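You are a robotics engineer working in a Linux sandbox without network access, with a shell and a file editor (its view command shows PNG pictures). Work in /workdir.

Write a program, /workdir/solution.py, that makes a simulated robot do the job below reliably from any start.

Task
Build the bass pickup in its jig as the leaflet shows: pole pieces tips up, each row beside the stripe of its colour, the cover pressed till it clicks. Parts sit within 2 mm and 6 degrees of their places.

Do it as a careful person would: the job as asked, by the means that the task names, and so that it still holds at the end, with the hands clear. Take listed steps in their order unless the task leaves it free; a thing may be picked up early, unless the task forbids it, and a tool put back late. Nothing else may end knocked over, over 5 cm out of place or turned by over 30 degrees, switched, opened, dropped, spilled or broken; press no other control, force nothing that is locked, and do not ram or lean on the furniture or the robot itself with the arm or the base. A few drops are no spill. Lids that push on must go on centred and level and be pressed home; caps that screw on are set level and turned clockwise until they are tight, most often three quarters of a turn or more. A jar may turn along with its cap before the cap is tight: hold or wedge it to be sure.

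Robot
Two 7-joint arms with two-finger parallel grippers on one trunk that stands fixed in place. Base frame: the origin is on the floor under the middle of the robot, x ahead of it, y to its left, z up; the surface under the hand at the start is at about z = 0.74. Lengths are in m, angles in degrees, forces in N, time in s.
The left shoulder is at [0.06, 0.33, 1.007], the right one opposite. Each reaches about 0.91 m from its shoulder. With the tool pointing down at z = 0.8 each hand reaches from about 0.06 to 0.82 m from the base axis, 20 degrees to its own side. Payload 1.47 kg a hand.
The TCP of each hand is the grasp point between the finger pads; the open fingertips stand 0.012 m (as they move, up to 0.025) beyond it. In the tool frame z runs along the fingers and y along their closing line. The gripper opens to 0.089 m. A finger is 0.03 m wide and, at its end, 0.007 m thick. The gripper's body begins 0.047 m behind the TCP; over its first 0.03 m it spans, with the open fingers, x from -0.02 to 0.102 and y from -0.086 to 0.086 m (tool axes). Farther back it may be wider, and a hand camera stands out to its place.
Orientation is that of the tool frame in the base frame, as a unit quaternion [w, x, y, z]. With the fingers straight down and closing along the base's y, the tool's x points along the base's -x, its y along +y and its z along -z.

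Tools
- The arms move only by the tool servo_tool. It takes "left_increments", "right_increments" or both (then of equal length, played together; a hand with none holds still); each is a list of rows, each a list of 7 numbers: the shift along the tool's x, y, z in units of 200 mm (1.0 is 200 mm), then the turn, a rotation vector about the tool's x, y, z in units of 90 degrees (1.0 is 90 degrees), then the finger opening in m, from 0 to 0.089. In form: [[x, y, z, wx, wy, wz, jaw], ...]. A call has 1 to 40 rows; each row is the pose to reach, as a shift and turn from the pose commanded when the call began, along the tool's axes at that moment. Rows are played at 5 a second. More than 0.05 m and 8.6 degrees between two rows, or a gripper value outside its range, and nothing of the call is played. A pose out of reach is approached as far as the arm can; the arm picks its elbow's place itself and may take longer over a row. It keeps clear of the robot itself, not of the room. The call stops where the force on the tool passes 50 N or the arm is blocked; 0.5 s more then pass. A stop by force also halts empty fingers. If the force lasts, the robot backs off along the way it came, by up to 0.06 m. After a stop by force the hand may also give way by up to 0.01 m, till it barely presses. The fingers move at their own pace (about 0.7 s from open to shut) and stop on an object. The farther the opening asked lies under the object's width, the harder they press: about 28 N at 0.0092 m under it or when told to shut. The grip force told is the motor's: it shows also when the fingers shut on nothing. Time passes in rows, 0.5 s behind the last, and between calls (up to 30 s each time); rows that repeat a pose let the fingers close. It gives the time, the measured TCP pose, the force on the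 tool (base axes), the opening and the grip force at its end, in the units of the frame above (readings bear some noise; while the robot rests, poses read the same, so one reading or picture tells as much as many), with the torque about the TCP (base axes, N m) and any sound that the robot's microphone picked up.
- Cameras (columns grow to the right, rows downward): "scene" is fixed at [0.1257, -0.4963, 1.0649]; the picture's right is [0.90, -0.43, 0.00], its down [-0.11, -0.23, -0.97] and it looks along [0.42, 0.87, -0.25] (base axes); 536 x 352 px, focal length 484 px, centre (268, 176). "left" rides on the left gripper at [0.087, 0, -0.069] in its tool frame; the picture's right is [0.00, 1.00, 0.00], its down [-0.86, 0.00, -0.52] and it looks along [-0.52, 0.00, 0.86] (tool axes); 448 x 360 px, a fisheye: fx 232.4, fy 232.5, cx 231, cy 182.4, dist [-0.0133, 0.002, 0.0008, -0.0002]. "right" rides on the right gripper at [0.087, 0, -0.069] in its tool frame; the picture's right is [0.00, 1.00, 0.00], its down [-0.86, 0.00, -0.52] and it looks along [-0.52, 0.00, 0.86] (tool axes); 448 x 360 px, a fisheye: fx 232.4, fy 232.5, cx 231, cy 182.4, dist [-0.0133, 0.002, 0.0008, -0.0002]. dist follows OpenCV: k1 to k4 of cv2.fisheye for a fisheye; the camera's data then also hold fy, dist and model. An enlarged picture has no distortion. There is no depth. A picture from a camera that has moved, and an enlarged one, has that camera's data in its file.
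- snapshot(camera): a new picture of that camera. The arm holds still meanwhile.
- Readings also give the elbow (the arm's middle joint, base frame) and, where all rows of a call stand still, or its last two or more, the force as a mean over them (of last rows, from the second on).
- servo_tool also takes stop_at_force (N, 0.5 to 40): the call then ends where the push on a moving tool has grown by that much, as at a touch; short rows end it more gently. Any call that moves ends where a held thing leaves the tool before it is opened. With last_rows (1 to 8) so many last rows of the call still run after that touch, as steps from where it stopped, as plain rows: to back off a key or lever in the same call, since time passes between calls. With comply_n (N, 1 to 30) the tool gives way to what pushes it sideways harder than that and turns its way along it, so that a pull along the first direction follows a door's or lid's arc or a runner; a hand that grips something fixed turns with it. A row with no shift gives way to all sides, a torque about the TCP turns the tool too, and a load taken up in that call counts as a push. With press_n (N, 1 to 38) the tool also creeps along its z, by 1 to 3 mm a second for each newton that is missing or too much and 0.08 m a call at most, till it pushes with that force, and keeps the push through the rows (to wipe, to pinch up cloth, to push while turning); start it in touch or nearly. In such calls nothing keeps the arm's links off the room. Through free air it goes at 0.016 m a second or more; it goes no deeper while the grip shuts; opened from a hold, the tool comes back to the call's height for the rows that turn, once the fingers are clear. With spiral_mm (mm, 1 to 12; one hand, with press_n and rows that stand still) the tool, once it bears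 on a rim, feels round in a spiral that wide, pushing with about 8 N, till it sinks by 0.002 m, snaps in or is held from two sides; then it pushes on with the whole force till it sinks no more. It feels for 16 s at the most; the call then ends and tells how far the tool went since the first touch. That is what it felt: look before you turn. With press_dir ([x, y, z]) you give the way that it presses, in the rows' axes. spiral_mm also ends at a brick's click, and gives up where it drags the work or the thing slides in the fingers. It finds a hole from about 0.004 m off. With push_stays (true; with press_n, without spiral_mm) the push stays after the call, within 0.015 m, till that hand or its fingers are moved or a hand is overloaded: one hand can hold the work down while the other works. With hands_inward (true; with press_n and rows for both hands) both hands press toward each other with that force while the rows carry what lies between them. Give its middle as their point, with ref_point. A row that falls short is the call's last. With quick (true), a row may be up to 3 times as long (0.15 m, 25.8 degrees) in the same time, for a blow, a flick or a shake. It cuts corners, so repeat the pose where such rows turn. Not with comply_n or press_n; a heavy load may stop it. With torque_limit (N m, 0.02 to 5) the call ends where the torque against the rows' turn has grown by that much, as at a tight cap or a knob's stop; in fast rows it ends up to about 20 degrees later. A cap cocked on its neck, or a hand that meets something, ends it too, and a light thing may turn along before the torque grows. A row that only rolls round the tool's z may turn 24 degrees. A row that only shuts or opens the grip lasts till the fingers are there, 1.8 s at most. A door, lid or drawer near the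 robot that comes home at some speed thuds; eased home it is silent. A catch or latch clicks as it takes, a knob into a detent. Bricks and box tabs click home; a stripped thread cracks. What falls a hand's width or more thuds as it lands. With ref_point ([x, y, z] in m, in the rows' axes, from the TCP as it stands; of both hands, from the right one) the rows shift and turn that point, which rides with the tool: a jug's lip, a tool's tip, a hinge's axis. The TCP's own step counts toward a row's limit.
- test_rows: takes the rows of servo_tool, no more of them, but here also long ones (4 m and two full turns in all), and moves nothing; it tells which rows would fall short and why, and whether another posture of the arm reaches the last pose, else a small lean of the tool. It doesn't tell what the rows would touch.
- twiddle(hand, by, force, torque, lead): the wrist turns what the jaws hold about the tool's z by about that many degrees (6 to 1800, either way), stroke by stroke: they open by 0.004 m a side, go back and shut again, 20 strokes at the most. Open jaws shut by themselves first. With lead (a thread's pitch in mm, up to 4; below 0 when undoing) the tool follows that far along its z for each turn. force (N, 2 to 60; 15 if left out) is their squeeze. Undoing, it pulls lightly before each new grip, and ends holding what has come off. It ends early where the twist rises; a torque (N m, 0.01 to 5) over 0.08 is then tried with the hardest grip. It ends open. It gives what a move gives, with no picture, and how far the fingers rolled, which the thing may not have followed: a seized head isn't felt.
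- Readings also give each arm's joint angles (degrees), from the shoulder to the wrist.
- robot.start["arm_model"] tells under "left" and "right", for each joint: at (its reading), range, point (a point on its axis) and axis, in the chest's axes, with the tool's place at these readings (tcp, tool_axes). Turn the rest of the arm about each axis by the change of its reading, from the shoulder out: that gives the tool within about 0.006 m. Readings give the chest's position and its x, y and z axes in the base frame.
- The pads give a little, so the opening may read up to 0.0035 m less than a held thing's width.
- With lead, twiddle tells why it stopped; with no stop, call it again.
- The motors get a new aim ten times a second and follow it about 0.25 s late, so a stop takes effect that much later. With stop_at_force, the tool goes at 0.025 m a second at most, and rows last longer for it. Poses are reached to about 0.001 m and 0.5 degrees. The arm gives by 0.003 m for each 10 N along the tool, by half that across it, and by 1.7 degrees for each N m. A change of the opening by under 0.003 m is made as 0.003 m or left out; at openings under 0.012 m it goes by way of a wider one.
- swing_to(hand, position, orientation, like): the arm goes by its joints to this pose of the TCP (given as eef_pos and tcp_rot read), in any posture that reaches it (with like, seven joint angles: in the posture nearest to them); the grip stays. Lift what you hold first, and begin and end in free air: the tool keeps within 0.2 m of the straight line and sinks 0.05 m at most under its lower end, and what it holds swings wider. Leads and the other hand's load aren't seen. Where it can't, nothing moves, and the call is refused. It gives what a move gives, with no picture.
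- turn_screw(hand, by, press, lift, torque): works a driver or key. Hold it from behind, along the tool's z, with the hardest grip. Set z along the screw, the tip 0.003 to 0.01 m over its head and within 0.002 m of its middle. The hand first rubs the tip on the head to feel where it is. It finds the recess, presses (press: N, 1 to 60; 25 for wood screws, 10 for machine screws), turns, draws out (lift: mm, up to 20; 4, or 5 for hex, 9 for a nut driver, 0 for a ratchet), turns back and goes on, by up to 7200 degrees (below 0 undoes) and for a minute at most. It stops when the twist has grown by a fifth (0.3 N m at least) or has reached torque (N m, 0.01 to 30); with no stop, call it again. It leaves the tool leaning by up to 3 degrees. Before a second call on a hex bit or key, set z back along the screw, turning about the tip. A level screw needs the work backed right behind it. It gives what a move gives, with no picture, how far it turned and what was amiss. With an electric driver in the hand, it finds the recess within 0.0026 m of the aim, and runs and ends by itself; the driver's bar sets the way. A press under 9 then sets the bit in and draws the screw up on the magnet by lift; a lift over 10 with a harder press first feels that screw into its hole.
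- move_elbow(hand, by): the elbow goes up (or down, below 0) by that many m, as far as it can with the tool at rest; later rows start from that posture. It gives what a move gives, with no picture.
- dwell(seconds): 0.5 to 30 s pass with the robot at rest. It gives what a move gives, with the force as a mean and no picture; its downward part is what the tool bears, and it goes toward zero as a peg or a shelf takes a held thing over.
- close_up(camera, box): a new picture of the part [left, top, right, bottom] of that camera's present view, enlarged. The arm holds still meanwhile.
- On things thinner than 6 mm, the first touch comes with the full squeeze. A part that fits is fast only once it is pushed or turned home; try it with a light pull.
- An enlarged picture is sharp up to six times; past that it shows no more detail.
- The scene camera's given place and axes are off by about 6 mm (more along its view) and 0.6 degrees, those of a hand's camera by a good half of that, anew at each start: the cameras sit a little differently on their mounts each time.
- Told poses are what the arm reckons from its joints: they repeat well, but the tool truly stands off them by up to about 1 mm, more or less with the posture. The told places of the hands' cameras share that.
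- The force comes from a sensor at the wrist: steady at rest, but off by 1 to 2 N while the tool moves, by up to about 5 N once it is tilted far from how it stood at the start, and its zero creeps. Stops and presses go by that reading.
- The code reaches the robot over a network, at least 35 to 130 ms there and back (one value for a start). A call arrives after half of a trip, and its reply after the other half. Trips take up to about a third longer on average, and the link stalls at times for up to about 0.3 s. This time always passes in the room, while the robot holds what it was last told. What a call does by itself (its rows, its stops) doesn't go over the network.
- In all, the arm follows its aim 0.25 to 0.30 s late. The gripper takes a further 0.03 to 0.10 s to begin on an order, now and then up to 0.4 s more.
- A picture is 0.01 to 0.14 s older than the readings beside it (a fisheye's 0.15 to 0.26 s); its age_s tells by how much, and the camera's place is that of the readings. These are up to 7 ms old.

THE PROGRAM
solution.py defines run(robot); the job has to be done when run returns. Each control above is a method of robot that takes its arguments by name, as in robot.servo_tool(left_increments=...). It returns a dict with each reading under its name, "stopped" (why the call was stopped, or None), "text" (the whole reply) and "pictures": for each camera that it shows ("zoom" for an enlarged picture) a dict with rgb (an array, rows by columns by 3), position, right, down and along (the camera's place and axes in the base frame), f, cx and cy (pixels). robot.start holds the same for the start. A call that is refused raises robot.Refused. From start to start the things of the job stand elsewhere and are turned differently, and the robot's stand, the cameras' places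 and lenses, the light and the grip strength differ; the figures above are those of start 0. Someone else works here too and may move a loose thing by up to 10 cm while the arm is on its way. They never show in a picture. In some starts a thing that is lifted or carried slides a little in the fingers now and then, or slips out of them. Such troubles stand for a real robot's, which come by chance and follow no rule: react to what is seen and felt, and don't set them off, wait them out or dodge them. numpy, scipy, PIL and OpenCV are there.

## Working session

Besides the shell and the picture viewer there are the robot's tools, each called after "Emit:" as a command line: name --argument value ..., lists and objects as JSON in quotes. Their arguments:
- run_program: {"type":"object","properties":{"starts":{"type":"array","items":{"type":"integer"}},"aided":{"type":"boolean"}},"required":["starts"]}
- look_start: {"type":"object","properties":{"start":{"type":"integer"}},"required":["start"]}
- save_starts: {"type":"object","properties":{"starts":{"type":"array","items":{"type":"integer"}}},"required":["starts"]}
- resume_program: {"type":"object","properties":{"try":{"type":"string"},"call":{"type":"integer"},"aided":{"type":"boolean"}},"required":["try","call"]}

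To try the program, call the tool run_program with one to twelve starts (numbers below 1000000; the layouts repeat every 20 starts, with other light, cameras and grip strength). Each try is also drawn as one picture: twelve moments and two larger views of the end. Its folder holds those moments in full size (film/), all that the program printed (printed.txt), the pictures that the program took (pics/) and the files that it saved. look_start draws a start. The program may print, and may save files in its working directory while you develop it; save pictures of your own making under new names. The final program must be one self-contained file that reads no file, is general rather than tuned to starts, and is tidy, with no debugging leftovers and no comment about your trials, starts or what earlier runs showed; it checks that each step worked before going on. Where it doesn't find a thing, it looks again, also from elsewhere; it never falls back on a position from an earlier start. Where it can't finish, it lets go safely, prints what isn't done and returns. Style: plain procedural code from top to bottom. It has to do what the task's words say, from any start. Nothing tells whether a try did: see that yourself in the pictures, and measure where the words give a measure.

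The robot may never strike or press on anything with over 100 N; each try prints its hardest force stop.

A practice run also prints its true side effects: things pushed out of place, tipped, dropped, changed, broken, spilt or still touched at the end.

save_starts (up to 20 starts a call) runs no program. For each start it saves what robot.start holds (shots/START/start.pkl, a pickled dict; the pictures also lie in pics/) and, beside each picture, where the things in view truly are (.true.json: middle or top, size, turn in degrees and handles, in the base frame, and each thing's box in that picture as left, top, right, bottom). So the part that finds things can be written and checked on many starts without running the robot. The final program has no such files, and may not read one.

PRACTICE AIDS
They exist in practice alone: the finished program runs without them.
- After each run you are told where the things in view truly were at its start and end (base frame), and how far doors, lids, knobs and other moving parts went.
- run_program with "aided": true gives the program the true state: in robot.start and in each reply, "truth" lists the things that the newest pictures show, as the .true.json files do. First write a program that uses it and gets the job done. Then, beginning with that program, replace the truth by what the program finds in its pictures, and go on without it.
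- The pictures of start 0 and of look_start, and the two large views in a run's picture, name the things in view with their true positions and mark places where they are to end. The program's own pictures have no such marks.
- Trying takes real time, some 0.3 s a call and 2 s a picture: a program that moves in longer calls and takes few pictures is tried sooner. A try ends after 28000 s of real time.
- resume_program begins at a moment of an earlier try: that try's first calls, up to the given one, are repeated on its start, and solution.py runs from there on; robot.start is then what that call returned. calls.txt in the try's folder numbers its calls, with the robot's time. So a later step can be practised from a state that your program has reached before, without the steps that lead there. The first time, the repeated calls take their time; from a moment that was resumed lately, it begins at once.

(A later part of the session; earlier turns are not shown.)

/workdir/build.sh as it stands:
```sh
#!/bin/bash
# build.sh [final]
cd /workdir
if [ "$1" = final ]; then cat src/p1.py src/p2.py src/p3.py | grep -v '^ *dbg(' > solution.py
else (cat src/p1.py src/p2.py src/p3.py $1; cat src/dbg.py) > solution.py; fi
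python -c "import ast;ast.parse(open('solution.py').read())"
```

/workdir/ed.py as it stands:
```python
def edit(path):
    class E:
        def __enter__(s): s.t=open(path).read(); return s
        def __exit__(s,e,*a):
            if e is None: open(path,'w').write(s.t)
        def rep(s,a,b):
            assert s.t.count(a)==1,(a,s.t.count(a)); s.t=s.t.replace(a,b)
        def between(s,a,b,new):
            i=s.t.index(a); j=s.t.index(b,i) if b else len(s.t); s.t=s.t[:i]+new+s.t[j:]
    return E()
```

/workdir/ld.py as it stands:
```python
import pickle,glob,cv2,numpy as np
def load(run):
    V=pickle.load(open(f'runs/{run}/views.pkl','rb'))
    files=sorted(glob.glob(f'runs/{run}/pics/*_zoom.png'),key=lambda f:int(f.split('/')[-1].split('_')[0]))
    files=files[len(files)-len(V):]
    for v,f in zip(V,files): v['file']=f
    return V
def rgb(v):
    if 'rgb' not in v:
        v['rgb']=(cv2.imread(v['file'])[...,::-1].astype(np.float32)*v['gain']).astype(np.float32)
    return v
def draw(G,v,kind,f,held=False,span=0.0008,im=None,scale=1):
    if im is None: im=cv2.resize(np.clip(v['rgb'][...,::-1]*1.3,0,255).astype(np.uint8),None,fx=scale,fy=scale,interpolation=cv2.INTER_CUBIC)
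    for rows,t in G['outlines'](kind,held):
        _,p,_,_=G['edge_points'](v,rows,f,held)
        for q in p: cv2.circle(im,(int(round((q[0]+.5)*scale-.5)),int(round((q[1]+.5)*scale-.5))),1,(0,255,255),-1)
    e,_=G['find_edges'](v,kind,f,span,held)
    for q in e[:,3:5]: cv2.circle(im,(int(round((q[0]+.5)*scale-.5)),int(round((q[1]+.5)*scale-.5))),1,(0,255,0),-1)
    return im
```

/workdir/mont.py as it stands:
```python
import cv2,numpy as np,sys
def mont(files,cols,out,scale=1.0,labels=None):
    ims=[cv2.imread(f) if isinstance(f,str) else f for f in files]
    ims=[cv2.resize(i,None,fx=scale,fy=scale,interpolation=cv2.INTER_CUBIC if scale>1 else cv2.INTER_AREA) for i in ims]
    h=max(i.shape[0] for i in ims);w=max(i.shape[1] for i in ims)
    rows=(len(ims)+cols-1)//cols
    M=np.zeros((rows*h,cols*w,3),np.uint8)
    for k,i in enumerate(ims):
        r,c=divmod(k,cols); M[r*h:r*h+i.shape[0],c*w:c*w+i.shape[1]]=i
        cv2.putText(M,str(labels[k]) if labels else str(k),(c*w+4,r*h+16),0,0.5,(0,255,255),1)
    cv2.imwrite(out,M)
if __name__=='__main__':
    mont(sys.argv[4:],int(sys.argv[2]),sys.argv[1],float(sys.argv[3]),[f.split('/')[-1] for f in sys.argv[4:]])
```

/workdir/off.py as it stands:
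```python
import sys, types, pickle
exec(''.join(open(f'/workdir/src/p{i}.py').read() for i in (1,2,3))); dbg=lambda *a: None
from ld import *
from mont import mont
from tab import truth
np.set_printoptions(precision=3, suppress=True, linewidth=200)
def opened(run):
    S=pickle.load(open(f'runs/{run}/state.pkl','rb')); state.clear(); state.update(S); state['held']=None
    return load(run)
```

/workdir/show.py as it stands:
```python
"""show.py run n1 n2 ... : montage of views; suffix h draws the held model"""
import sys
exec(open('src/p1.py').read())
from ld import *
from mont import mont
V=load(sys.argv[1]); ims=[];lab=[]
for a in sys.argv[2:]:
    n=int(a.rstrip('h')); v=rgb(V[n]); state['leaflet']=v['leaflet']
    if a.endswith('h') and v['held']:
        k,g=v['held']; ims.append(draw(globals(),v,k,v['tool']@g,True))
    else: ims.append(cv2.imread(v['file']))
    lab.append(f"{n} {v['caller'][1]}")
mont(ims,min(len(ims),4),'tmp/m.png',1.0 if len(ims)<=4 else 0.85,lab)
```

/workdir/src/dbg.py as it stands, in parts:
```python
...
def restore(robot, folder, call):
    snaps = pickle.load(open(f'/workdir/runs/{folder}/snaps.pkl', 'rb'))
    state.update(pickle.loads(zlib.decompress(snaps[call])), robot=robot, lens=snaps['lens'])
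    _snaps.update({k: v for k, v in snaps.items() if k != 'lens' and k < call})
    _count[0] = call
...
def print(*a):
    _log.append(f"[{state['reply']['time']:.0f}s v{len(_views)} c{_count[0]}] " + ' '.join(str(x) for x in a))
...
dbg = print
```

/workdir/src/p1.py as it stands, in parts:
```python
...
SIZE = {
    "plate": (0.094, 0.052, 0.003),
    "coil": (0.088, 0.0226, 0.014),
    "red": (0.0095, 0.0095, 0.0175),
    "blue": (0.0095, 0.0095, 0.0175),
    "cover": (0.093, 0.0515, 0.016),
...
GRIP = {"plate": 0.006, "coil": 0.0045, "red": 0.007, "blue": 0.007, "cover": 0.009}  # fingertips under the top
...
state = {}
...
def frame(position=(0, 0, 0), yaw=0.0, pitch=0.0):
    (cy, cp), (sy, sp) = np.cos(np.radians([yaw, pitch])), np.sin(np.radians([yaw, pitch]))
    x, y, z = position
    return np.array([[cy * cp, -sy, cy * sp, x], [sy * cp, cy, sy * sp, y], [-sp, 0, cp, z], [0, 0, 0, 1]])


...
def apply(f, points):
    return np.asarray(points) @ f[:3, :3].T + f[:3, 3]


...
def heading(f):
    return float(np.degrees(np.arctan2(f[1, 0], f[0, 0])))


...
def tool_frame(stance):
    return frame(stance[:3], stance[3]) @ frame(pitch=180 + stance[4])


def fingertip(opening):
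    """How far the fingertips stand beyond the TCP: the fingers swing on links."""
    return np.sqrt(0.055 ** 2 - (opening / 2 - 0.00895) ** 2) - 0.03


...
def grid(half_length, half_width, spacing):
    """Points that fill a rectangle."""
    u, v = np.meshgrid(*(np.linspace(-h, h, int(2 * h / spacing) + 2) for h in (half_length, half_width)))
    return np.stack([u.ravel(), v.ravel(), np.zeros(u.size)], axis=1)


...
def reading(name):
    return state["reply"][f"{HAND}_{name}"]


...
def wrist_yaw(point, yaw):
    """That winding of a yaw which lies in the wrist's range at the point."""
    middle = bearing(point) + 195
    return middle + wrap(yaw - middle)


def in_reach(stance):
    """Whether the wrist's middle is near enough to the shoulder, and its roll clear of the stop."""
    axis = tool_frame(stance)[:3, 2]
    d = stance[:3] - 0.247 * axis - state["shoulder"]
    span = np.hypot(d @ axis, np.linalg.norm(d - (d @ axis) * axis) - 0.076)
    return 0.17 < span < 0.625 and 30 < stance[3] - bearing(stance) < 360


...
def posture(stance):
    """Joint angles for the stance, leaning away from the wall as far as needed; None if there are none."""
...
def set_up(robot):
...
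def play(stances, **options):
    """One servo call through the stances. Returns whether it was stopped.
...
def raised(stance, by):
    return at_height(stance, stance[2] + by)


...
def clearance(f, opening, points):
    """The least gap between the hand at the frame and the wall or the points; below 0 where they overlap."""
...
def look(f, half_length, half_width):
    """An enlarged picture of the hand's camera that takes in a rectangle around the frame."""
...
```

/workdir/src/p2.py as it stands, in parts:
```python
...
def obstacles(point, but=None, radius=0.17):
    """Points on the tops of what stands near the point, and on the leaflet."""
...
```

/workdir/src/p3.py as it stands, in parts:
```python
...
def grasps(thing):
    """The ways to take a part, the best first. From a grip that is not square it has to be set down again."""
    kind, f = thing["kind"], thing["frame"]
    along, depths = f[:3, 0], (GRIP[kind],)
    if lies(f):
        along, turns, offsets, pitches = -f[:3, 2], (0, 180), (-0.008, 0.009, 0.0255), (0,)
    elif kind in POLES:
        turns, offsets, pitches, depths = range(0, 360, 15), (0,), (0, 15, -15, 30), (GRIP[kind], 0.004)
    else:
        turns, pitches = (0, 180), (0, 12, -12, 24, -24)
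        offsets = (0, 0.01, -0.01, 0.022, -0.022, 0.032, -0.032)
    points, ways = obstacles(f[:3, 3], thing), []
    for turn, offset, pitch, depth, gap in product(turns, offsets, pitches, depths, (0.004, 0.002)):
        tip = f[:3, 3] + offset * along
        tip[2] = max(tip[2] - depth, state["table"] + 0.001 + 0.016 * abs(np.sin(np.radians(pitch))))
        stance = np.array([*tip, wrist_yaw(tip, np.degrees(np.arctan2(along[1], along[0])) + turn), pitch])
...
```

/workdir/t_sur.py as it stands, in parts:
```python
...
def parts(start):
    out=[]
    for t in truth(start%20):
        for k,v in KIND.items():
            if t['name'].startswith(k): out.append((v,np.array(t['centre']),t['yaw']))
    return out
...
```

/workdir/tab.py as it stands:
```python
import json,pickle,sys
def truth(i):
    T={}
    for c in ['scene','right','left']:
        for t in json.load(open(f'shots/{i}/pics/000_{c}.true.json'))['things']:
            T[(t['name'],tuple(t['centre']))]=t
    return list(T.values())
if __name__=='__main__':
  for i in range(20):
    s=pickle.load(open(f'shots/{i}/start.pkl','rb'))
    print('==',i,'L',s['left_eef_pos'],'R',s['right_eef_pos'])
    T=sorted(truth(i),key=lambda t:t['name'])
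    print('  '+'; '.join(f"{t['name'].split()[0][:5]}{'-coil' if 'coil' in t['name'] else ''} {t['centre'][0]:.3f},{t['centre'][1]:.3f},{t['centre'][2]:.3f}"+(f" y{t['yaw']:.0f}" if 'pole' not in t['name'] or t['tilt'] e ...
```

View /workdir/tmp/m.png

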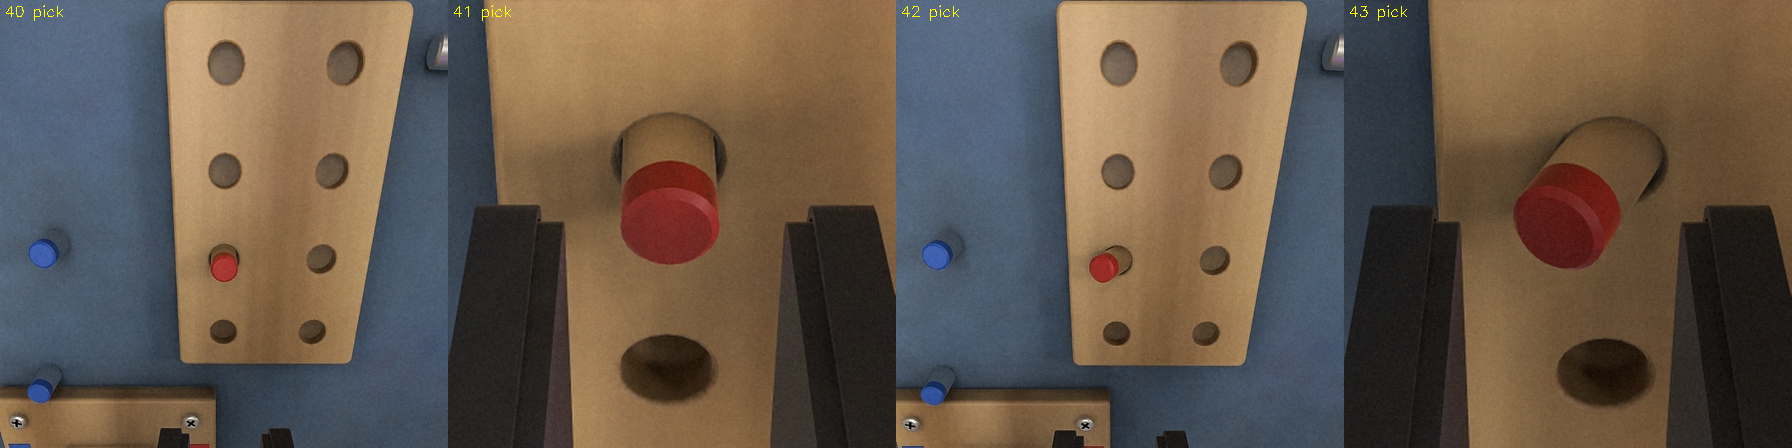

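```bash
cd /workdir && cat > lf.sh <<'EOF'
#!/bin/bash
# lf.sh run from_line_pattern n : log without plain moves
grep -v -E "^\S+ \S+ \S+     (servo_tool|swing_to|dwell).*stopped: (None|stopped in row . .left hand.: the force on the tool changed).*\[\]$|route 1|way \{|stereo" runs/$1/log.txt | sed 's/  */ /g; s/np\.//g; s/array//g; s/float64//g' | cut -c1-${W:-165}
EOF
chmod +x lf.sh; grep -A8 "v21 c80. gripped" runs/023_start2/log.txt | sed 's/  */ /g' | cut -c1-260; echo; ./lf.sh 023_start4 | tail -n +7 | head -30; echo; ./lf.sh 023_start5 | grep -v -E "hole|first look|felt|gripped 0.009" | tail -n +3 | cut -c1-140
```

```text
[97s v21 c80] gripped 0.0225 26.1 dz 0.4263397847283912
[97s v21 c81] servo_tool [0.3451, 0.311, 0.7988] stopped: None J [-35.5, -20.6, 45.3, 164.5, 26.7, 33.3, -122.7] F [-0.4, 0.4, -0.5] []
[98s v21 c82] swing_to [0.3548, 0.3435, 0.8383] stopped: None J [-35.8, -26.0, 36.4, 161.1, 22.2, 42.6, -126.8] F [-0.2, 0.3, -0.6] []
[99s v21 c82] route 1 [ 0.5165 0.1706 0.8453 90.3573 -0. ] J [-111. -19. 128. 123. 21. 47. -85.]
[99s v21 c83] swing_to [0.4842, 0.2372, 0.8445] stopped: stopped (left hand): the held thing left the tool; the commanded pose is now the measured one J [-91.9, -18.2, 103.1, 133.1, 24.9, 45.7, -100.3] F [-0.8, -1.4, -0.5] []
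[101s v21 c83] off plan [-111. -19. 128. 123. 21. 47. -85.] [ 19. 1. -25. 10. 4. -1. -15.]
[101s v21 c83] route 2 [ 0.5165 0.1706 0.8453 90.3573 -0. ] J [-111. -19. 128. 123. 21. 47. -85.]
[101s v21 c84] swing_to [0.4356, 0.2569, 0.8514] stopped: None J [-55.3, -14.3, 66.6, 143.8, 19.2, 43.6, -102.0] F [-0.5, 0.3, -0.2] []
[103s v21 c85] swing_to [0.5171, 0.1701, 0.8451] stopped: None J [-108.1, -20.9, 124.9, 122.4, 23.2, 47.8, -87.1] F [-0.3, 0.3, -0.3] []

[64s v17 c50] second look [ 0.3107 -0.2336 -0.1857] height 14.919576183323624 share 0.83
[68s v17 c53] gripped 0.052 24.9 dz -0.04317698766842515
[75s v18 c59] held plate 0 change [ 0.1058 0.2221 -0.2638] [-0. -0.0001 -0.1107] share 0.89
[75s v18 c60] servo_tool [0.4253, 0.1692, 0.7867] stopped: stopped in row 2 (left hand): the held thing left the tool; the commanded pose is now the measured one J [
[77s v18 c60] LOST plate 0.0435
[77s v18 c61] swing_to [0.4225, 0.1686, 0.7904] stopped: stopped (left hand): the held thing left the tool; the commanded pose is now the measured one J [90.9, 15.1,
[78s v18 c61] off plan [114. 15. -90. 141. 23. 41. -83.] [-23. 0. 25. 1. 2. -7. -2.]
[84s v20 c66] off plan [ 157. 31. -150. 140. 16. 69. -93.] [-6. 2. 5. -0. 3. 1. -3.]
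[87s v22 c70] off plan [ 158. 18. -125. 125. 16. 67. -65.] [-5. 3. 4. -0. 3. 1. -2.]
[98s v26 c78] off plan [ 144. 34. -152. 142. 16. 70. -68.] [-5. 2. 4. -0. 3. 1. -3.]
[101s v28 c82] off plan [ 159. 33. -151. 141. 16. 69. -52.] [-6. 2. 5. -0. 3. 1. -3.]
[105s v30 c86] off plan [ 161. 19. -127. 126. 16. 67. -24.] [-6. 3. 4. -0. 4. 1. -3.]
[130s v42 c109] Not done: no plate part could be found and taken.
[134s v42 c110] real 212 views 42

[62s v17 c50] second look [ 0.0517 -0.1275 0.1661] height 14.994940309916217 share 0.83
[66s v17 c53] gripped 0.052 24.7 dz -0.31854111277684893
[72s v18 c59] held plate 0 change [-0.0836 -1.0571 -0.119 ] [-0.0001 -0. 0.0486] share 0.9
[75s v18 c61] down plate 0 touched True left 0.16 xy [0.5695 0.0429] F [0.0, -0.2, -0.2]
[85s v19 c70] inspect plate [ 0.0926 -0.3742 0.0001] -0.01 share 0.93
[94s v21 c77] second look [-0.0437 0.0203 -0.2622] height 13.985769362162003 share 0.0
[105s v24 c87] second look [ 0.1897 0.0497 -0.0531] height 13.793980038334874 share 0.74
[109s v24 c90] gripped 0.0227 26.2 dz -0.3769028906240868
[116s v25 c96] held coil 0 change [ 0.3253 -0.3545 0.0131] [-0. 0. -0.0217] share 0.98
[119s v25 c98] down coil 0 touched True left 0.24 xy [ 0.8473 -0.525 ] F [-0.1, 0.3, 0.3]
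[129s v26 c107] inspect coil [-0.8439 -0.7752 -0.0003] 0.11 share 0.95
[154s v36 c130] second look [0.2823 0.2658 0.0533] height 13.849547323346311 share 0.79
[158s v36 c133] gripped 0.0227 26.3 dz 0.36758996367092234
[165s v37 c139] held coil 0 change [-0.5557 -0.0697 0.0344] [-0.0001 0.1621 -0.0536] share 0.83
[168s v37 c141] down coil 0 touched True left 4.75 xy [ 0.0864 -0.183 ] F [0.2, 0.4, -0.1]
[178s v38 c150] inspect coil [ 0.0499 -0.7505 0.0002] -0.06 share 0.93
[185s v40 c157] second look [ 0.0913 -0.2679 -0.3138] height 17.186145493824245 share 1.0
[195s v41 c166] held red 0 change [ 0.23 -0.1671 0.0205] [-1.383 0.6952 0. ] share 0.9
[198s v41 c168] down red 0 touched True left 3.66 xy [0.1485 0.1441] F [0.6, 0.4, 0.1]
[208s v42 c177] inspect red [ 0.5882 -0.0047 -0. ] 0.0 share 0.95
[215s v44 c184] second look [ 0.184 -0.0334 0.0034] height 17.503391276384008 share 1.0
[225s v45 c193] held red 0 change [-0.2673 0.0101 0.124 ] [-0.9266 -0.0251 0.081 ] share 0.92
[228s v45 c195] down red 0 touched True left 3.66 xy [ 0.3019 -0.3324] F [0.3, 0.5, -0.6]
[238s v46 c204] inspect red [-0.1986 -0.0311 -0. ] 0.0 share 0.87
[245s v48 c211] second look [ 0.0762 -0.1836 -0.195 ] height 17.304950071175497 share 1.0
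[255s v49 c220] held red 0 change [ 0.4334 -0.0095 -0.007 ] [-0.2733 -0.2689 0.081 ] share 0.98
[258s v49 c222] down red 0 touched True left 3.62 xy [0.1817 0.2101] F [0.0, 0.6, -0.1]
[267s v50 c231] inspect red [ 0.1777 0.0233 -0. ] 0.0 share 0.8
[275s v52 c238] second look [ 0.2281 -0.0075 -0.2637] height 17.23632843742373 share 1.0
[286s v52 c246] set aside red [0.558 0.154 0.7408] [ 0.5571 0.1604 0.7753 90.5293 15. ] dz -0.22611095339541976
[295s v54 c255] second look [-0.1151 -0.04 -0.024 ] height 17.476026847217717 share 1.0
[305s v55 c264] held red 0 change [ 0.2263 -0.2473 -0.0956] [-0.8558 0.1423 0.1632] share 0.97
[308s v55 c266] down red 0 touched True left 3.63 xy [-0.0747 -0.2422] F [0.2, 0.4, 0.0]
[317s v56 c275] inspect red [ 0.0068 0.7959 -0. ] 0.0 share 1.0
[326s v58 c282] second look [ 0.202 -0.0762 -0.0979] height 17.402062010606567 share 1.0
[338s v59 c291] held blue 0 change [ 1.1929 -0.181 -0.4878] [-0.9367 0.6806 0.001 ] share 0.87
[341s v59 c293] down blue 0 touched True left 3.35 xy [0.0782 0.181 ] F [0.4, 0.9, 0.0]
[350s v60 c302] inspect blue [ 0.0685 0.4798 -0. ] -0.0 share 0.88
[358s v62 c309] second look [ 0.1837 -0.0636 -0.0747] height 17.42528320563086 share 0.98
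[368s v63 c318] held blue 0 change [0.3395 0.2597 0.2128] [-1.0217 0.4084 0. ] share 0.9
[371s v63 c320] down blue 0 touched True left 3.74 xy [0.4337 0.1244] F [0.5, 0.3, 0.2]
[381s v64 c329] inspect blue [ 0.1078 -0.1766 -0. ] -0.0 share 0.78
[390s v66 c336] second look [0.0027 0.0121 0.0345] height 17.5344851433864 share 1.0
[401s v67 c345] held blue 0 change [0.1573 0.2116 0.4808] [-1.5036 -0.3248 0.0012] share 0.94
[404s v67 c347] down blue 0 touched True left 13.71 xy [ 0.3108 -0.6578] F [0.5, 0.5, -0.3]
[405s v68 c349] held blue 0 change [-0.3427 0.5917 -0.0013] [-1.3676 -0.1317 -0. ] share 0.92
[407s v68 c351] down blue 1 touched True left 14.2 xy [ 0.4923 -0.1006] F [0.9, 0.6, -0.5]
[408s v69 c353] held blue 0 change [ 0.1687 0.1993 -0.0007] [-1.3188 -0.0941 0. ] share 0.93
[411s v69 c355] down blue 2 touched True left 4.3 xy [ 0.0055 -0.1998] F [0.0, -0.3, 0.2]
[421s v70 c364] inspect blue [-0.0355 -0.195 0. ] 0.0 share 0.57
[429s v72 c371] second look [-0.2086 0.0073 0.4271] height 17.92711117599466 share 1.0
[440s v72 c379] set aside blue [0.558 0.194 0.7408] [ 0.5567 0.2003 0.7753 94.7176 15. ] dz 0.6738885989076016
[449s v74 c388] second look [ 0.1754 -0.2078 -0.1384] height 17.36160812713583 share 0.95
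[459s v75 c397] held blue 0.002 change [ 1.3671 -0.0854 -0.2662] [-1.2423 0.3741 0.1621] share 0.98
[462s v75 c399] down blue 0 touched True left 3.17 xy [ 0.0596 -0.3692] F [0.5, 0.7, -0.4]
[472s v76 c408] inspect blue [-0.772 -0.3506 -0. ] -0.0 share 1.0
[518s v100 c456] Not done: no cover part could be found and taken.
[522s v100 c457] real 800 views 100
```

```bash
cd /workdir && grep -B4 -A5 "held plate 0" runs/023_start4/log.txt | sed 's/  */ /g' | cut -c1-280; python show.py 023_start4 17 $(python - <<'EOF'
print(20,21,22)
EOF
); cp tmp/m.png tmp/m4.png;  python show.py 023_start2 21 24 25; cp tmp/m.png tmp/m2.png; python mont.py tmp/m.png 1 1.0 tmp/m4.png tmp/m2.png; ls runs/023_start4/film
```

```text
[70s v17 c55] route 1 [ 0.428 0.1697 0.8217 90.1017 0. ] J [108. 15. -83. 141. 24. 39. -84.]
[70s v17 c56] swing_to [0.4275, 0.17, 0.8217] stopped: None J [106.7, 12.9, -82.3, 141.5, 20.6, 38.7, -81.7] F [-0.5, 0.0, -0.8] []
[72s v17 c57] swing_to [0.4287, 0.17, 0.794] stopped: None J [89.7, 14.2, -64.4, 142.1, 23.3, 33.9, -83.6] F [-0.4, 0.4, -0.5] []
[73s v17 c58] dwell [0.4285, 0.1698, 0.7941] stopped: None J [89.8, 14.2, -64.4, 142.1, 23.3, 33.9, -83.6] F [-0.4, 0.3, -0.4] []
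[75s v18 c59] held plate 0 change [ 0.1058 0.2221 -0.2638] [-0. -0.0001 -0.1107] share 0.89
[75s v18 c60] servo_tool [0.4253, 0.1692, 0.7867] stopped: stopped in row 2 (left hand): the held thing left the tool; the commanded pose is now the measured one J [87.7, 15.4, -61.8, 142.2, 25.4, 33.4, -84.7] F [-11.2, 1.5, 12.3] []
[77s v18 c60] LOST plate 0.0435
[77s v18 c61] swing_to [0.4225, 0.1686, 0.7904] stopped: stopped (left hand): the held thing left the tool; the commanded pose is now the measured one J [90.9, 15.1, -65.0, 142.4, 25.6, 34.3, -85.2] F [0.7, -0.2, 1.3] []
[78s v18 c61] off plan [114. 15. -90. 141. 23. 41. -83.] [-23. 0. 25. 1. 2. -7. -2.]
[78s v18 c61] route 1 [ 0.388 0.3497 0.981 90. 0. ] J [ 143. 33. -151. 141. 16. 69. -108.]
00_0s.png
01_14s.png
02_25s.png
03_38s.png
04_49s.png
05_62s.png
06_73s.png
07_84s.png
08_98s.png
09_111s.png
10_124s.png
11_134s.png
```

View /workdir/tmp/m.png

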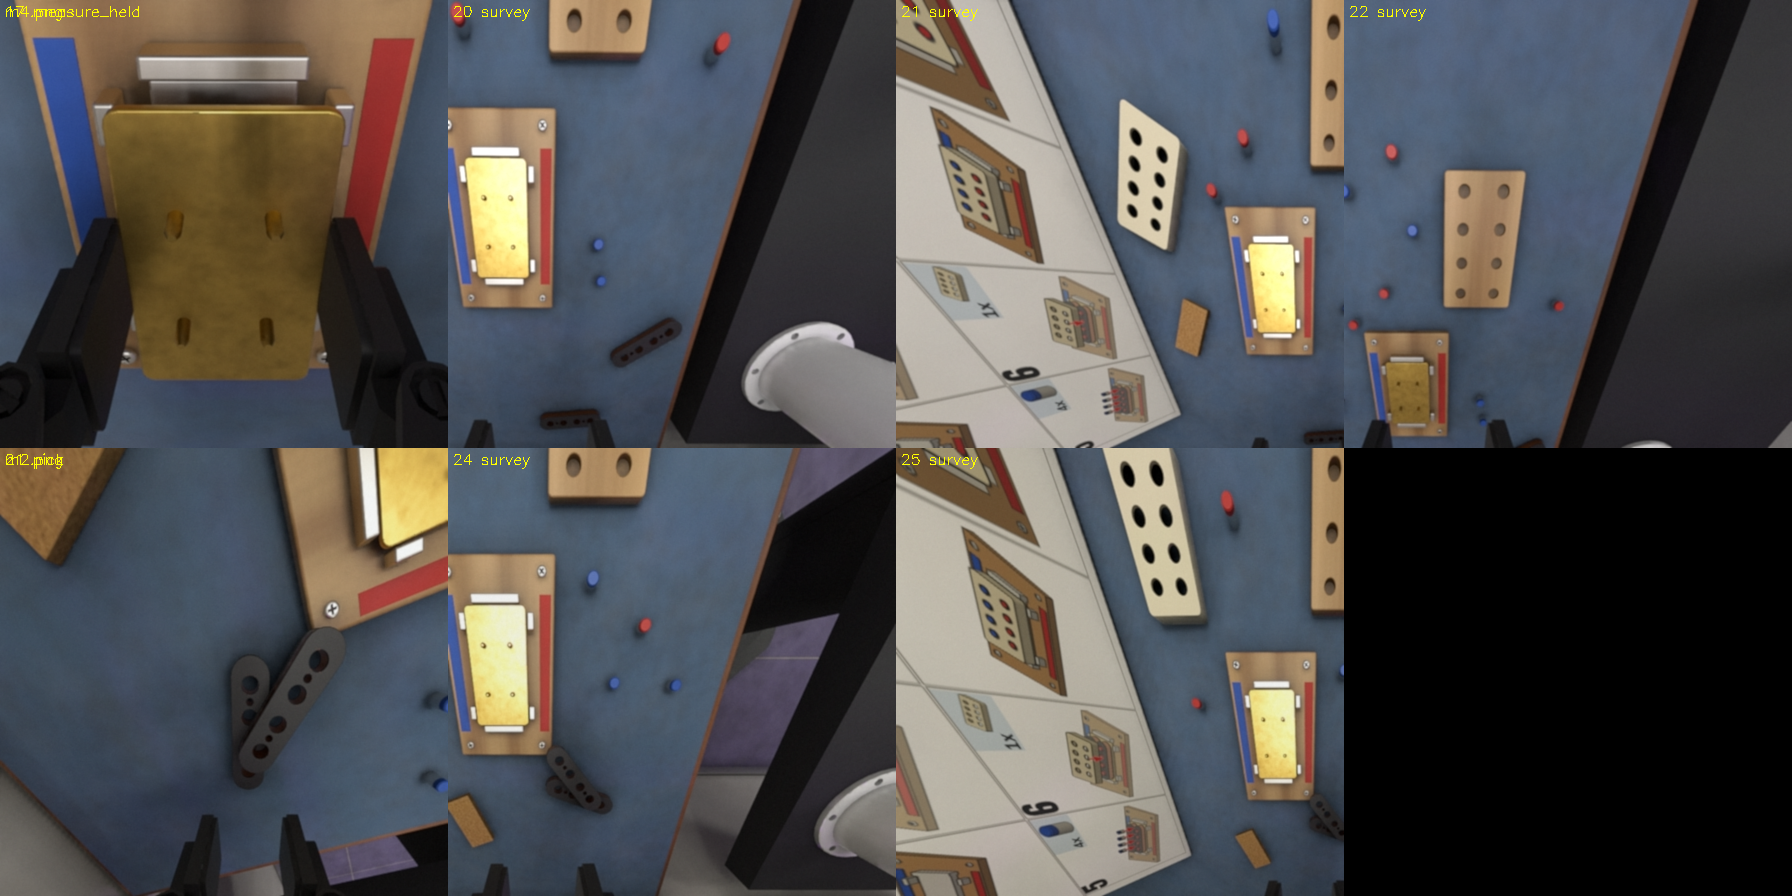

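```bash
cd /workdir && cat > src/t6.py <<'EOF'
VERBOSE = True
def run(robot):
    restore(robot, '023_start1', 218)
    f = frame([0.5252, 0.0275, 0.755])
    look(f, 0.02, 0.02)
    for o in (0.0135, 0.0095, 0.006, 0):
        state['jaw'] = o
        play([state['stance']] * 2)
        dbg(o, reading('opening'), reading('finger_force'))
        look(f, 0.02, 0.02)
EOF
./build.sh src/t6.py
```

```text
(no output)
```

Emit:
resume_program --try "023_start1" --call 218

```text
start 1: the program ran to its end; ended at 257 s after 9 calls; force stops 0; side effects: none; picture: runs/024_start1/film.png
truly, at the start (base frame, m): brass base plate middle [0.538, 0.349, 0.757], turned -117.0 degrees; pickup coil middle [0.682, 0.183, 0.747], turned -57.0 degrees; pickup coil middle [0.423, 0.189, 0.747], turned -155.0 degrees; red-tipped pole piece middle [0.446, 0.121, 0.749], turned 42.0 degrees; blue-tipped pole piece middle [0.59, 0.024, 0.749], turned 47.0 degrees; blue-tipped pole piece middle [0.452, -0.036, 0.745], turned -92.0 degrees; red-tipped pole piece middle [0.567, -0.016, 0.749], turned 21.0 degrees; blue-tipped pole piece middle [0.603, 0.084, 0.749], turned -84.0 degrees; red-tipped pole piece middle [0.525, 0.028, 0.754], turned -90.0 degrees; red-tipped pole piece middle [0.63, 0.044, 0.749], turned 103.0 degrees; blue-tipped pole piece middle [0.529, -0.099, 0.749], turned 168.0 degrees; eight-hole pickup cover middle [0.656, -0.041, 0.748], turned -72.0 degrees; magnet block middle [0.507, 0.012, 0.745], turned -90.0 degrees; white power lead middle [0.466, -0.21, 0.742]; white power plug middle [0.577, -0.186, 0.745], turned 90.0 degrees; white power plug middle [0.577, -0.234, 0.745], turned 90.0 degrees
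truly, at the end (base frame, m): brass base plate middle [0.579, 0.17, 0.765], turned -90.0 degrees; pickup coil middle [0.567, 0.17, 0.77], turned -90.0 degrees; pickup coil middle [0.591, 0.17, 0.77], turned -90.0 degrees; red-tipped pole piece middle [0.567, 0.18, 0.772], turned 39.0 degrees; blue-tipped pole piece middle [0.59, 0.024, 0.749], turned 47.0 degrees; blue-tipped pole piece middle [0.452, -0.036, 0.745], turned -92.0 degrees; red-tipped pole piece middle [0.567, 0.199, 0.772], turned 20.0 degrees; blue-tipped pole piece middle [0.603, 0.084, 0.749], turned -84.0 degrees; red-tipped pole piece middle [0.525, 0.027, 0.754], turned -92.0 degrees; red-tipped pole piece middle [0.567, 0.161, 0.772], turned 103.0 degrees; blue-tipped pole piece middle [0.529, -0.099, 0.749], turned 168.0 degrees; eight-hole pickup cover middle [0.656, -0.041, 0.748], turned -72.0 degrees; magnet block middle [0.507, 0.012, 0.745], turned -90.0 degrees; white power plug middle [0.577, -0.186, 0.745], turned 90.0 degrees; white power lead middle [0.466, -0.21, 0.742]; white power plug middle [0.577, -0.234, 0.745], turned 90.0 degrees
```

```bash
cd /workdir && cat runs/024_start1/log.txt | sed 's/  */ /g; s/J \[.*F \[/F [/' | cut -c1-230; python show.py 024_start1 0 1 2 4
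```

```text
[251s v1 c220] servo_tool [0.5259, 0.0279, 0.7842] stopped: None F [0.2, 0.0, -0.3] []
[252s v1 c220] 0.0135 0.0139 0.0
[252s v2 c222] servo_tool [0.5259, 0.0279, 0.7842] stopped: None F [0.1, -0.1, -0.4] []
[253s v2 c222] 0.0095 0.0099 0.1
[253s v3 c224] servo_tool [0.5262, 0.0269, 0.7868] stopped: stopped in row 2 (left hand): the held thing left the tool; the commanded pose is now the measured one F [0.0, -0.3, 1.0] []
[255s v3 c224] 0.006 0.0065 0.1
[255s v4 c226] servo_tool [0.5262, 0.0269, 0.7866] stopped: None F [-0.1, -0.1, -0.2] []
[256s v4 c226] 0 0.0 22.6
[256s v5 c227] real 10 views 5
```

View /workdir/tmp/m.png

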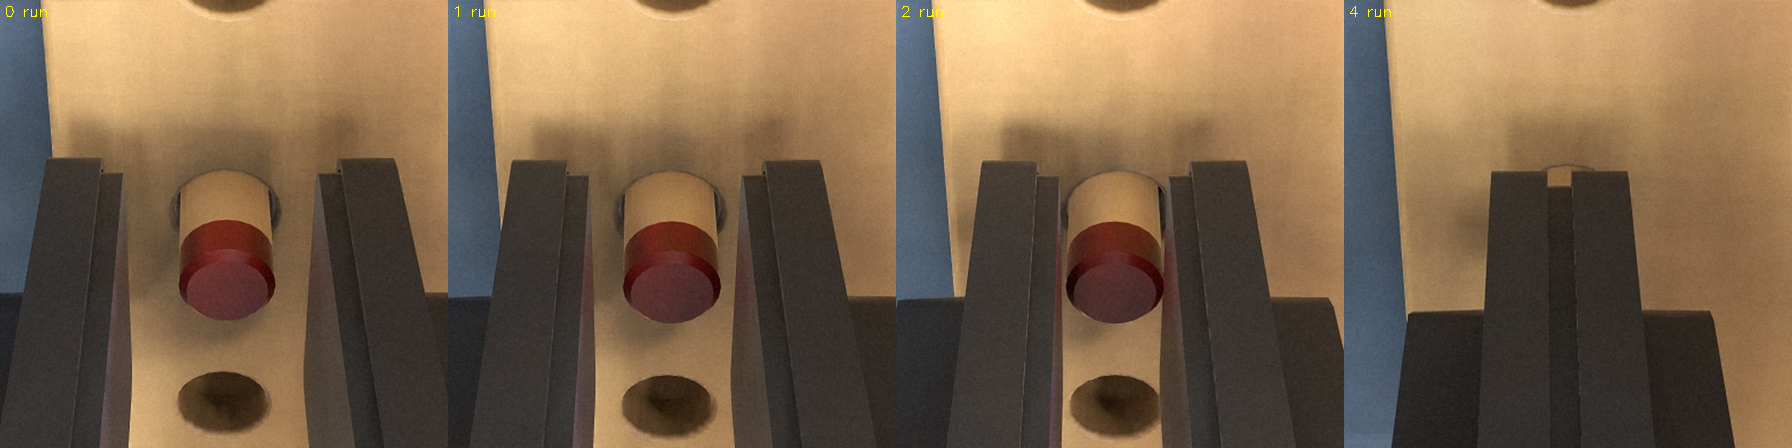

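```bash
cd /workdir && W=700 ./lf.sh 023_start5 | grep things; W=700 ./lf.sh 023_start4 | grep things; cat > t_x.py <<'EOF'
exec(open('off.py').read())
V=opened('023_start5')
print([(t['kind'],t['frame'][:3,3],round(heading(t['frame']))) for t in state['things']], state['jig'][:3,3])
for t in state['things']:
    if t['kind']=='cover': print(grasps(t))
t=dict(kind='cover',frame=frame([0.698,-0.036,0.7565],80))
print(grasps(t))
face,half=state['leaflet']; print(face[:3,3],half, state['shoulder'])
for turn in (0,180):
  for off in (0,0.022,0.032,-0.032):
    for pitch in (0,12,-12,24,-24):
        tip=t['frame'][:3,3]+off*t['frame'][:3,0]-(0,0,0.009)
        s=np.array([*tip,wrist_yaw(tip,80+turn),pitch]); s[:3]-=tool_frame(s)[:3,2]*fingertip(0.0515)
        if in_reach(s): print(turn,off,pitch,s[3].round(),in_reach(raised(s,0.04)),round(clearance(tool_frame(s),0.0595,obstacles(tip,t)),4),posture(s) is not None)
EOF
python t_x.py; grep -c . runs/023_start5/log.txt; grep -E "route 1" runs/023_start5/log.txt | tail -5 | cut -c1-140
```

```text
[49s v15 c43] things plate [0.6652 0.3677 0.755 ] 1.00; red [0.5402 0.1088 0.7583] 1.00; red [ 0.6041 -0.1217 0.7583] 1.00; red [ 0.632 -0.0352 0.7583] 1.00; red [ 0.6349 -0.007 0.7583] 1.00; cover [ 0.6988 -0.0365 0.7559] 0.93; coil [0.4775 0.2184 0.753 ] 0.93; coil [0.4859 0.4206 0.7551] 0.81; blue [0.4373 0.1413 0.7583] 0.67; blue [0.6812 0.0665 0.7583] 0.65; blue [ 0.451 -0.0274 0.7583] 0.62
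[53s v15 c43] things blue [0.3265 0.221 0.7585] 1.00; plate [0.5525 0.216 0.7555] 1.00; red [ 0.4293 -0.0711 0.7585] 1.00; red [0.4484 0.045 0.7585] 1.00; red [0.4877 0.0807 0.7585] 1.00; blue [0.3331 0.1878 0.7585] 1.00; blue [ 0.4749 -0.0441 0.7585] 1.00; coil [0.2631 0.2937 0.754 ] 0.96; coil [0.3484 0.4128 0.7533] 0.86; cover [0.553 0.0762 0.7563] 0.86; blue [ 0.4143 -0.0118 0.7585] 0.78; red [0.2572 0.0569 0.7585] 0.70
[('cover', array([ 0.699, -0.037,  0.756]), 80)] [0.629 0.17  0.753]
[]
[]
[0.836 0.224 0.866] [0.135 0.222 0.004] [0.06  0.33  1.007]
0 0.032 24 80.0 True -0.0067 True
180 0.032 -24 260.0 True -0.0067 True
547
[497s v90 c436] route 1 [  0.5741  -0.0814   0.9808 130.       0.    ] J [ 50.  43. -22.  55.  15.  84. -18.]
[501s v92 c440] route 1 [ 0.595   0.3474  0.9808 50.      0.    ] J [  45.   19.  -54.   99.   16.   70. -143.]
[508s v94 c444] route 1 [ 0.595   0.2574  0.9808 50.      0.    ] J [  52.   19.  -51.   98.   16.   70. -133.]
[511s v96 c448] route 1 [ 0.595   0.0674  0.9808 50.      0.    ] J [  51.   28.  -33.   82.   16.   75. -113.]
[515s v98 c452] route 1 [ 0.5822 -0.0702  0.9808 50.      0.    ] J [ 49.  43. -22.  55.  15.  84. -99.]
```

```bash
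cd /workdir && cat >> t_x.py <<'EOF'
tip=t['frame'][:3,3]+0.032*t['frame'][:3,0]-(0,0,0.009)
s=np.array([*tip,80,24]); s[:3]-=tool_frame(s)[:3,2]*fingertip(0.0515)
P=obstacles(tip,t); c=np.array([clearance(tool_frame(s),0.0595,p[None]) for p in P]); print(P[c<0][::20])
print(state['arm']['point'])
from tab import truth
for i in range(20):
    out=[]
    for t in truth(i):
        if any(k in t['name'] for k in ('pole','coil','brass','cover')):
            d=np.hypot(t['centre'][0]-0.06,t['centre'][1]-0.33); dr=np.hypot(t['centre'][0]-0.06,t['centre'][1]+0.33)
            if d>0.67 or d<0.27: out.append(f"{t['name'][:5]} {d:.3f}/{dr:.2f} y{t['yaw']:.0f}")
    print(i,out)
EOF
python t_x.py | tail -n +7
```

```text
[[0.777 0.009 0.805]]
[[ 0.06   0.33   0.   ]
 [ 0.06   0.33   0.   ]
 [-0.015  0.374  0.28 ]
 [ 0.031  0.355  0.295]
 [ 0.352  0.22   0.25 ]
 [ 0.352  0.22   0.25 ]
 [ 0.422  0.19   0.152]]
0 []
1 ['eight 0.702/0.66 y-72']
2 []
3 ['blue- 0.672/0.57 y152', 'eight 0.678/0.67 y-60']
4 ['picku 0.208/0.66 y-145']
5 ['red-t 0.707/0.58 y18', 'red-t 0.679/0.64 y166', 'blue- 0.718/0.56 y-161', 'eight 0.736/0.70 y80']
6 ['red-t 0.682/0.66 y135']
7 ['red-t 0.688/0.59 y-138', 'blue- 0.724/0.61 y-132']
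8 ['eight 0.691/0.69 y79']
9 []
10 []
11 []
12 ['picku 0.251/0.64 y-32']
13 []
14 []
15 []
16 ['picku 0.225/0.57 y-91', 'picku 0.216/0.70 y-3']
17 []
18 []
19 []
```

```bash
cd /workdir && python - <<'EOF'
from ed import edit
with edit('src/p3.py') as e:
    e.rep('''    along, depths = f[:3, 0], (GRIP[kind],)
''','''    along, depths = f[:3, 0], (GRIP[kind],)
''')
    e.rep('''turns, offsets, pitches, depths = range(0, 360, 15), (0,), (0, 15, -15, 30), (GRIP[kind], 0.004)''','''turns, offsets, pitches = range(0, 360, 15), (0,), (0, 15, -15, 30)''')
EOF
cat > t_lay.py <<'EOF'
exec(open('t_sur.py').read().split("def check")[0])
def world(i):
    s=pickle.load(open(f'shots/{i}/start.pkl','rb')); set_up(types.SimpleNamespace(start=s))
    T=truth(i); get=lambda k:[t for t in T if k in t['name']]
    b=get('magnet')[0]; L=get('leaflet')
    state['table']=0.7403
    return T,b,L
if __name__=='__main__':
  for i in range(20):
    T,b,L=world(i)
    print(i,[ (t['name'][:12],t['centre'],t['size'],t['yaw']) for t in T if 'leaflet' in t['name'] or 'jig' in t['name']], len(parts(i)), b['centre'])
  s=pickle.load(open(f'shots/0/start.pkl','rb'))
  for h in ('left','right'):
    for k,v in s['arm_model'][h].items(): print(h,k,np.array(v).round(3).tolist())
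EOF
python t_lay.py
```

```text
0 [] 12 [0.498, 0.1, 0.745]
1 [] 12 [0.507, 0.012, 0.745]
2 [] 12 [0.448, 0.0, 0.745]
3 [] 12 [0.498, 0.0, 0.745]
4 [] 12 [0.348, 0.0, 0.745]
5 [] 9 [0.548, 0.0, 0.745]
6 [] 12 [0.49, 0.046, 0.745]
7 [] 12 [0.448, 0.0, 0.745]
8 [] 12 [0.431, 0.069, 0.745]
9 [('pickup leafl', [0.768, 0.069, 0.873], [0.42, 0.193, 0.265], -89.0)] 11 [0.448, 0.0, 0.745]
10 [] 12 [0.448, 0.0, 0.745]
11 [] 12 [0.459, -0.036, 0.745]
12 [] 12 [0.316, 0.041, 0.745]
13 [] 12 [0.448, 0.0, 0.745]
14 [] 12 [0.498, 0.1, 0.745]
15 [('pickup leafl', [0.733, 0.115, 0.873], [0.42, 0.193, 0.265], -90.0)] 11 [0.398, 0.05, 0.745]
16 [] 12 [0.348, 0.0, 0.745]
17 [] 12 [0.398, 0.1, 0.745]
18 [] 12 [0.448, 0.0, 0.745]
19 [] 12 [0.348, 0.0, 0.745]
left at [-57.12, -22.99, 27.49, 122.18, 10.69, 78.65, 146.23]
left range [[-175.0, 175.0], [-116.0, 118.0], [-175.0, 175.0], [-3.0, 181.0], [-175.0, 175.0], [-95.0, 178.0], [-175.0, 175.0]]
left point [[0.06, 0.33, 0.0], [0.06, 0.33, 0.0], [-0.002, 0.234, 0.27], [0.042, 0.257, 0.288], [0.341, 0.439, 0.295], [0.341, 0.439, 0.295], [0.405, 0.481, 0.198]]
left axis [[0.0, 0.0, -1.0], [-0.84, 0.543, 0.0], [0.212, 0.328, -0.921], [-0.514, 0.838, 0.18], [-0.816, -0.543, 0.197], [-0.554, 0.832, -0.002], [-0.001, 0.002, 1.0]]Traceback (most recent call last):
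  File "/workdir/t_lay.py", line 14, in <module>
    for k,v in s['arm_model'][h].items(): print(h,k,np.array(v).round(3).tolist())
                                                    ~~~~~~~~~~~~~~~~~^^^
numpy._core._exceptions._UFuncOutputCastingError: Cannot cast ufunc 'multiply' output from dtype('float64') to dtype('bool') with casting rule 'same_kind'
```

```bash
cd /workdir && cat > t_lay.py <<'EOF'
exec(open('t_sur.py').read().split("def check")[0])
def world(i):
    s=pickle.load(open(f'shots/{i}/start.pkl','rb')); set_up(types.SimpleNamespace(start=s))
    T=truth(i); get=lambda k:[t for t in T if k in t['name']]
    state['table']=0.7403
    p=max(get('white power plug'),key=lambda t:t['centre'][1])['centre']
    state['jig']=frame([p[0]+0.001,p[1]+0.356,0.7527],-90); state['wall']=state['jig'][1,3]+0.32
    half=np.array([0.135,0.222,0.004]); face=frame([p[0]+0.26-0.0965,p[1]+0.356,0.74])@frame(pitch=-68)@frame([0.135,0,0])
    state['leaflet']=face,half; state['tall']=apply(face,grid(half[0],half[1],0.007))
    state['things']=[dict(kind=k,frame=frame(c+(0,0,{'plate':-0.002}.get(k,SIZE[k][2]/2)),y)) for k,c,y in parts(i)]
    return s
if __name__=='__main__':
  for i in range(20):
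    s=world(i); out=[]
    for t in state['things']:
        w=grasps(t)
        if not w or not w[0]['square'] or w[0]['gap']<0.002: out.append(f"{t['kind']} {t['frame'][:2,3]} {heading(t['frame']):.0f}: "+(f"pitch {w[0]['stance'][4]:.0f} sq {int(w[0]['square'])} gap {w[0]['gap']*1000:.1f}" if w else 'NONE'))
    print(i,state['jig'][:2,3],out)
  for h in ('left','right'):
    print(h,{k:(np.array(v)*1.).round(3).tolist() for k,v in s['arm_model'][h].items()}, s[h+'_eef_pos'])
EOF
python t_lay.py
```

```text
0 [0.578 0.27 ] ['coil [0.689 0.319] -158: pitch 12 sq 0 gap 9.7']
1 [0.578 0.17 ] []
2 [0.528 0.17 ] []
3 [0.578 0.17 ] []
4 [0.428 0.17 ] ['plate [0.553 0.215] -117: pitch -12 sq 0 gap 5.8', 'coil [0.265 0.293] -145: pitch 12 sq 0 gap 50.0', 'cover [0.553 0.076] -118: pitch -12 sq 0 gap 6.8']
5 [0.628 0.17 ] ['red [ 0.604 -0.121] 18: pitch 15 sq 0 gap 13.1', 'blue [ 0.589 -0.156] -161: pitch 15 sq 0 gap 9.3', 'cover [ 0.698 -0.036] 80: pitch 24 sq 0 gap 24.6']
6 [0.578 0.22 ] []
7 [0.528 0.17 ] ['blue [ 0.634 -0.111] -132: pitch 15 sq 0 gap 6.6']
8 [0.578 0.17 ] []
9 [0.528 0.17 ] ['coil [0.446 0.436] 132: pitch -12 sq 0 gap 6.8']
10 [0.528 0.17 ] []
11 [0.528 0.17 ] []
12 [0.428 0.22 ] ['plate [0.552 0.346] -60: pitch 0 sq 0 gap 7.1', 'cover [0.551 0.02 ] 68: pitch 0 sq 0 gap 10.5']
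13 [0.528 0.17 ] []
14 [0.578 0.27 ] ['coil [0.639 0.535] 144: pitch -12 sq 0 gap 4.6']
15 [0.478 0.22 ] []
16 [0.428 0.17 ] ['coil [0.25  0.209] -91: pitch 0 sq 0 gap 29.5', 'coil [0.276 0.338] -3: pitch 0 sq 0 gap 50.0']
17 [0.478 0.27 ] []
18 [0.528 0.17 ] []
19 [0.428 0.17 ] ['cover [0.549 0.099] -95: NONE']
left {'at': [-30.97, -25.86, 23.07, 131.58, 10.35, 72.7, 166.93], 'range': [[-175.0, 175.0], [-116.0, 118.0], [-175.0, 175.0], [-3.0, 181.0], [-175.0, 175.0], [-95.0, 178.0], [-175.0, 175.0]], 'point': [[0.06, 0.33, 0.0], [0.06, 0.33, 0.0], [-0.05, 0.264, 0.264], [-0.002, 0.269, 0.285], [0.342, 0.335, 0.256], [0.342, 0.335, 0.256], [0.416, 0.352, 0.159]], 'axis': [[0.0, 0.0, -1.0], [-0.515, 0.857, 0.0], [0.374, 0.224, -0.9], [-0.171, 0.97, 0.171], [-0.93, -0.216, 0.297], [-0.227, 0.974, -0.001], [-0.001, 0.0, 1.0]], 'slides': [0.0, 0.0, 0.0, 0.0, 0.0, 0.0, 0.0], 'tcp': [0.416, 0.352, 0.009], 'tool_axes': [[-1.0, -0.001, -0.001], [-0.001, 1.0, -0.0], [0.001, -0.0, -1.0]]} [0.4159, 0.3521, 1.0159]
right {'at': [4.6, 10.65, 24.98, 98.12, -4.68, 72.32, -149.37], 'range': [[-175.0, 175.0], [-116.0, 118.0], [-175.0, 175.0], [-3.0, 181.0], [-175.0, 175.0], [-95.0, 178.0], [-175.0, 175.0]], 'point': [[0.06, -0.33, 0.0], [0.06, -0.33, 0.0], [0.114, -0.326, 0.288], [0.159, -0.3, 0.279], [0.463, -0.127, 0.248], [0.463, -0.127, 0.248], [0.528, -0.088, 0.151]], 'axis': [[0.0, 0.0, 1.0], [-0.08, 0.997, 0.0], [0.184, 0.015, 0.983], [-0.486, 0.87, 0.078], [0.82, 0.485, -0.305], [-0.509, 0.86, 0.0], [-0.001, -0.0, -1.0]], 'slides': [0.0, 0.0, 0.0, 0.0, 0.0, 0.0, 0.0], 'tcp': [0.528, -0.088, 0.002], 'tool_axes': [[-1.0, 0.0, 0.001], [0.0, 1.0, -0.0], [-0.001, -0.0, -1.0]]} [0.5282, -0.0882, 1.0086]
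```

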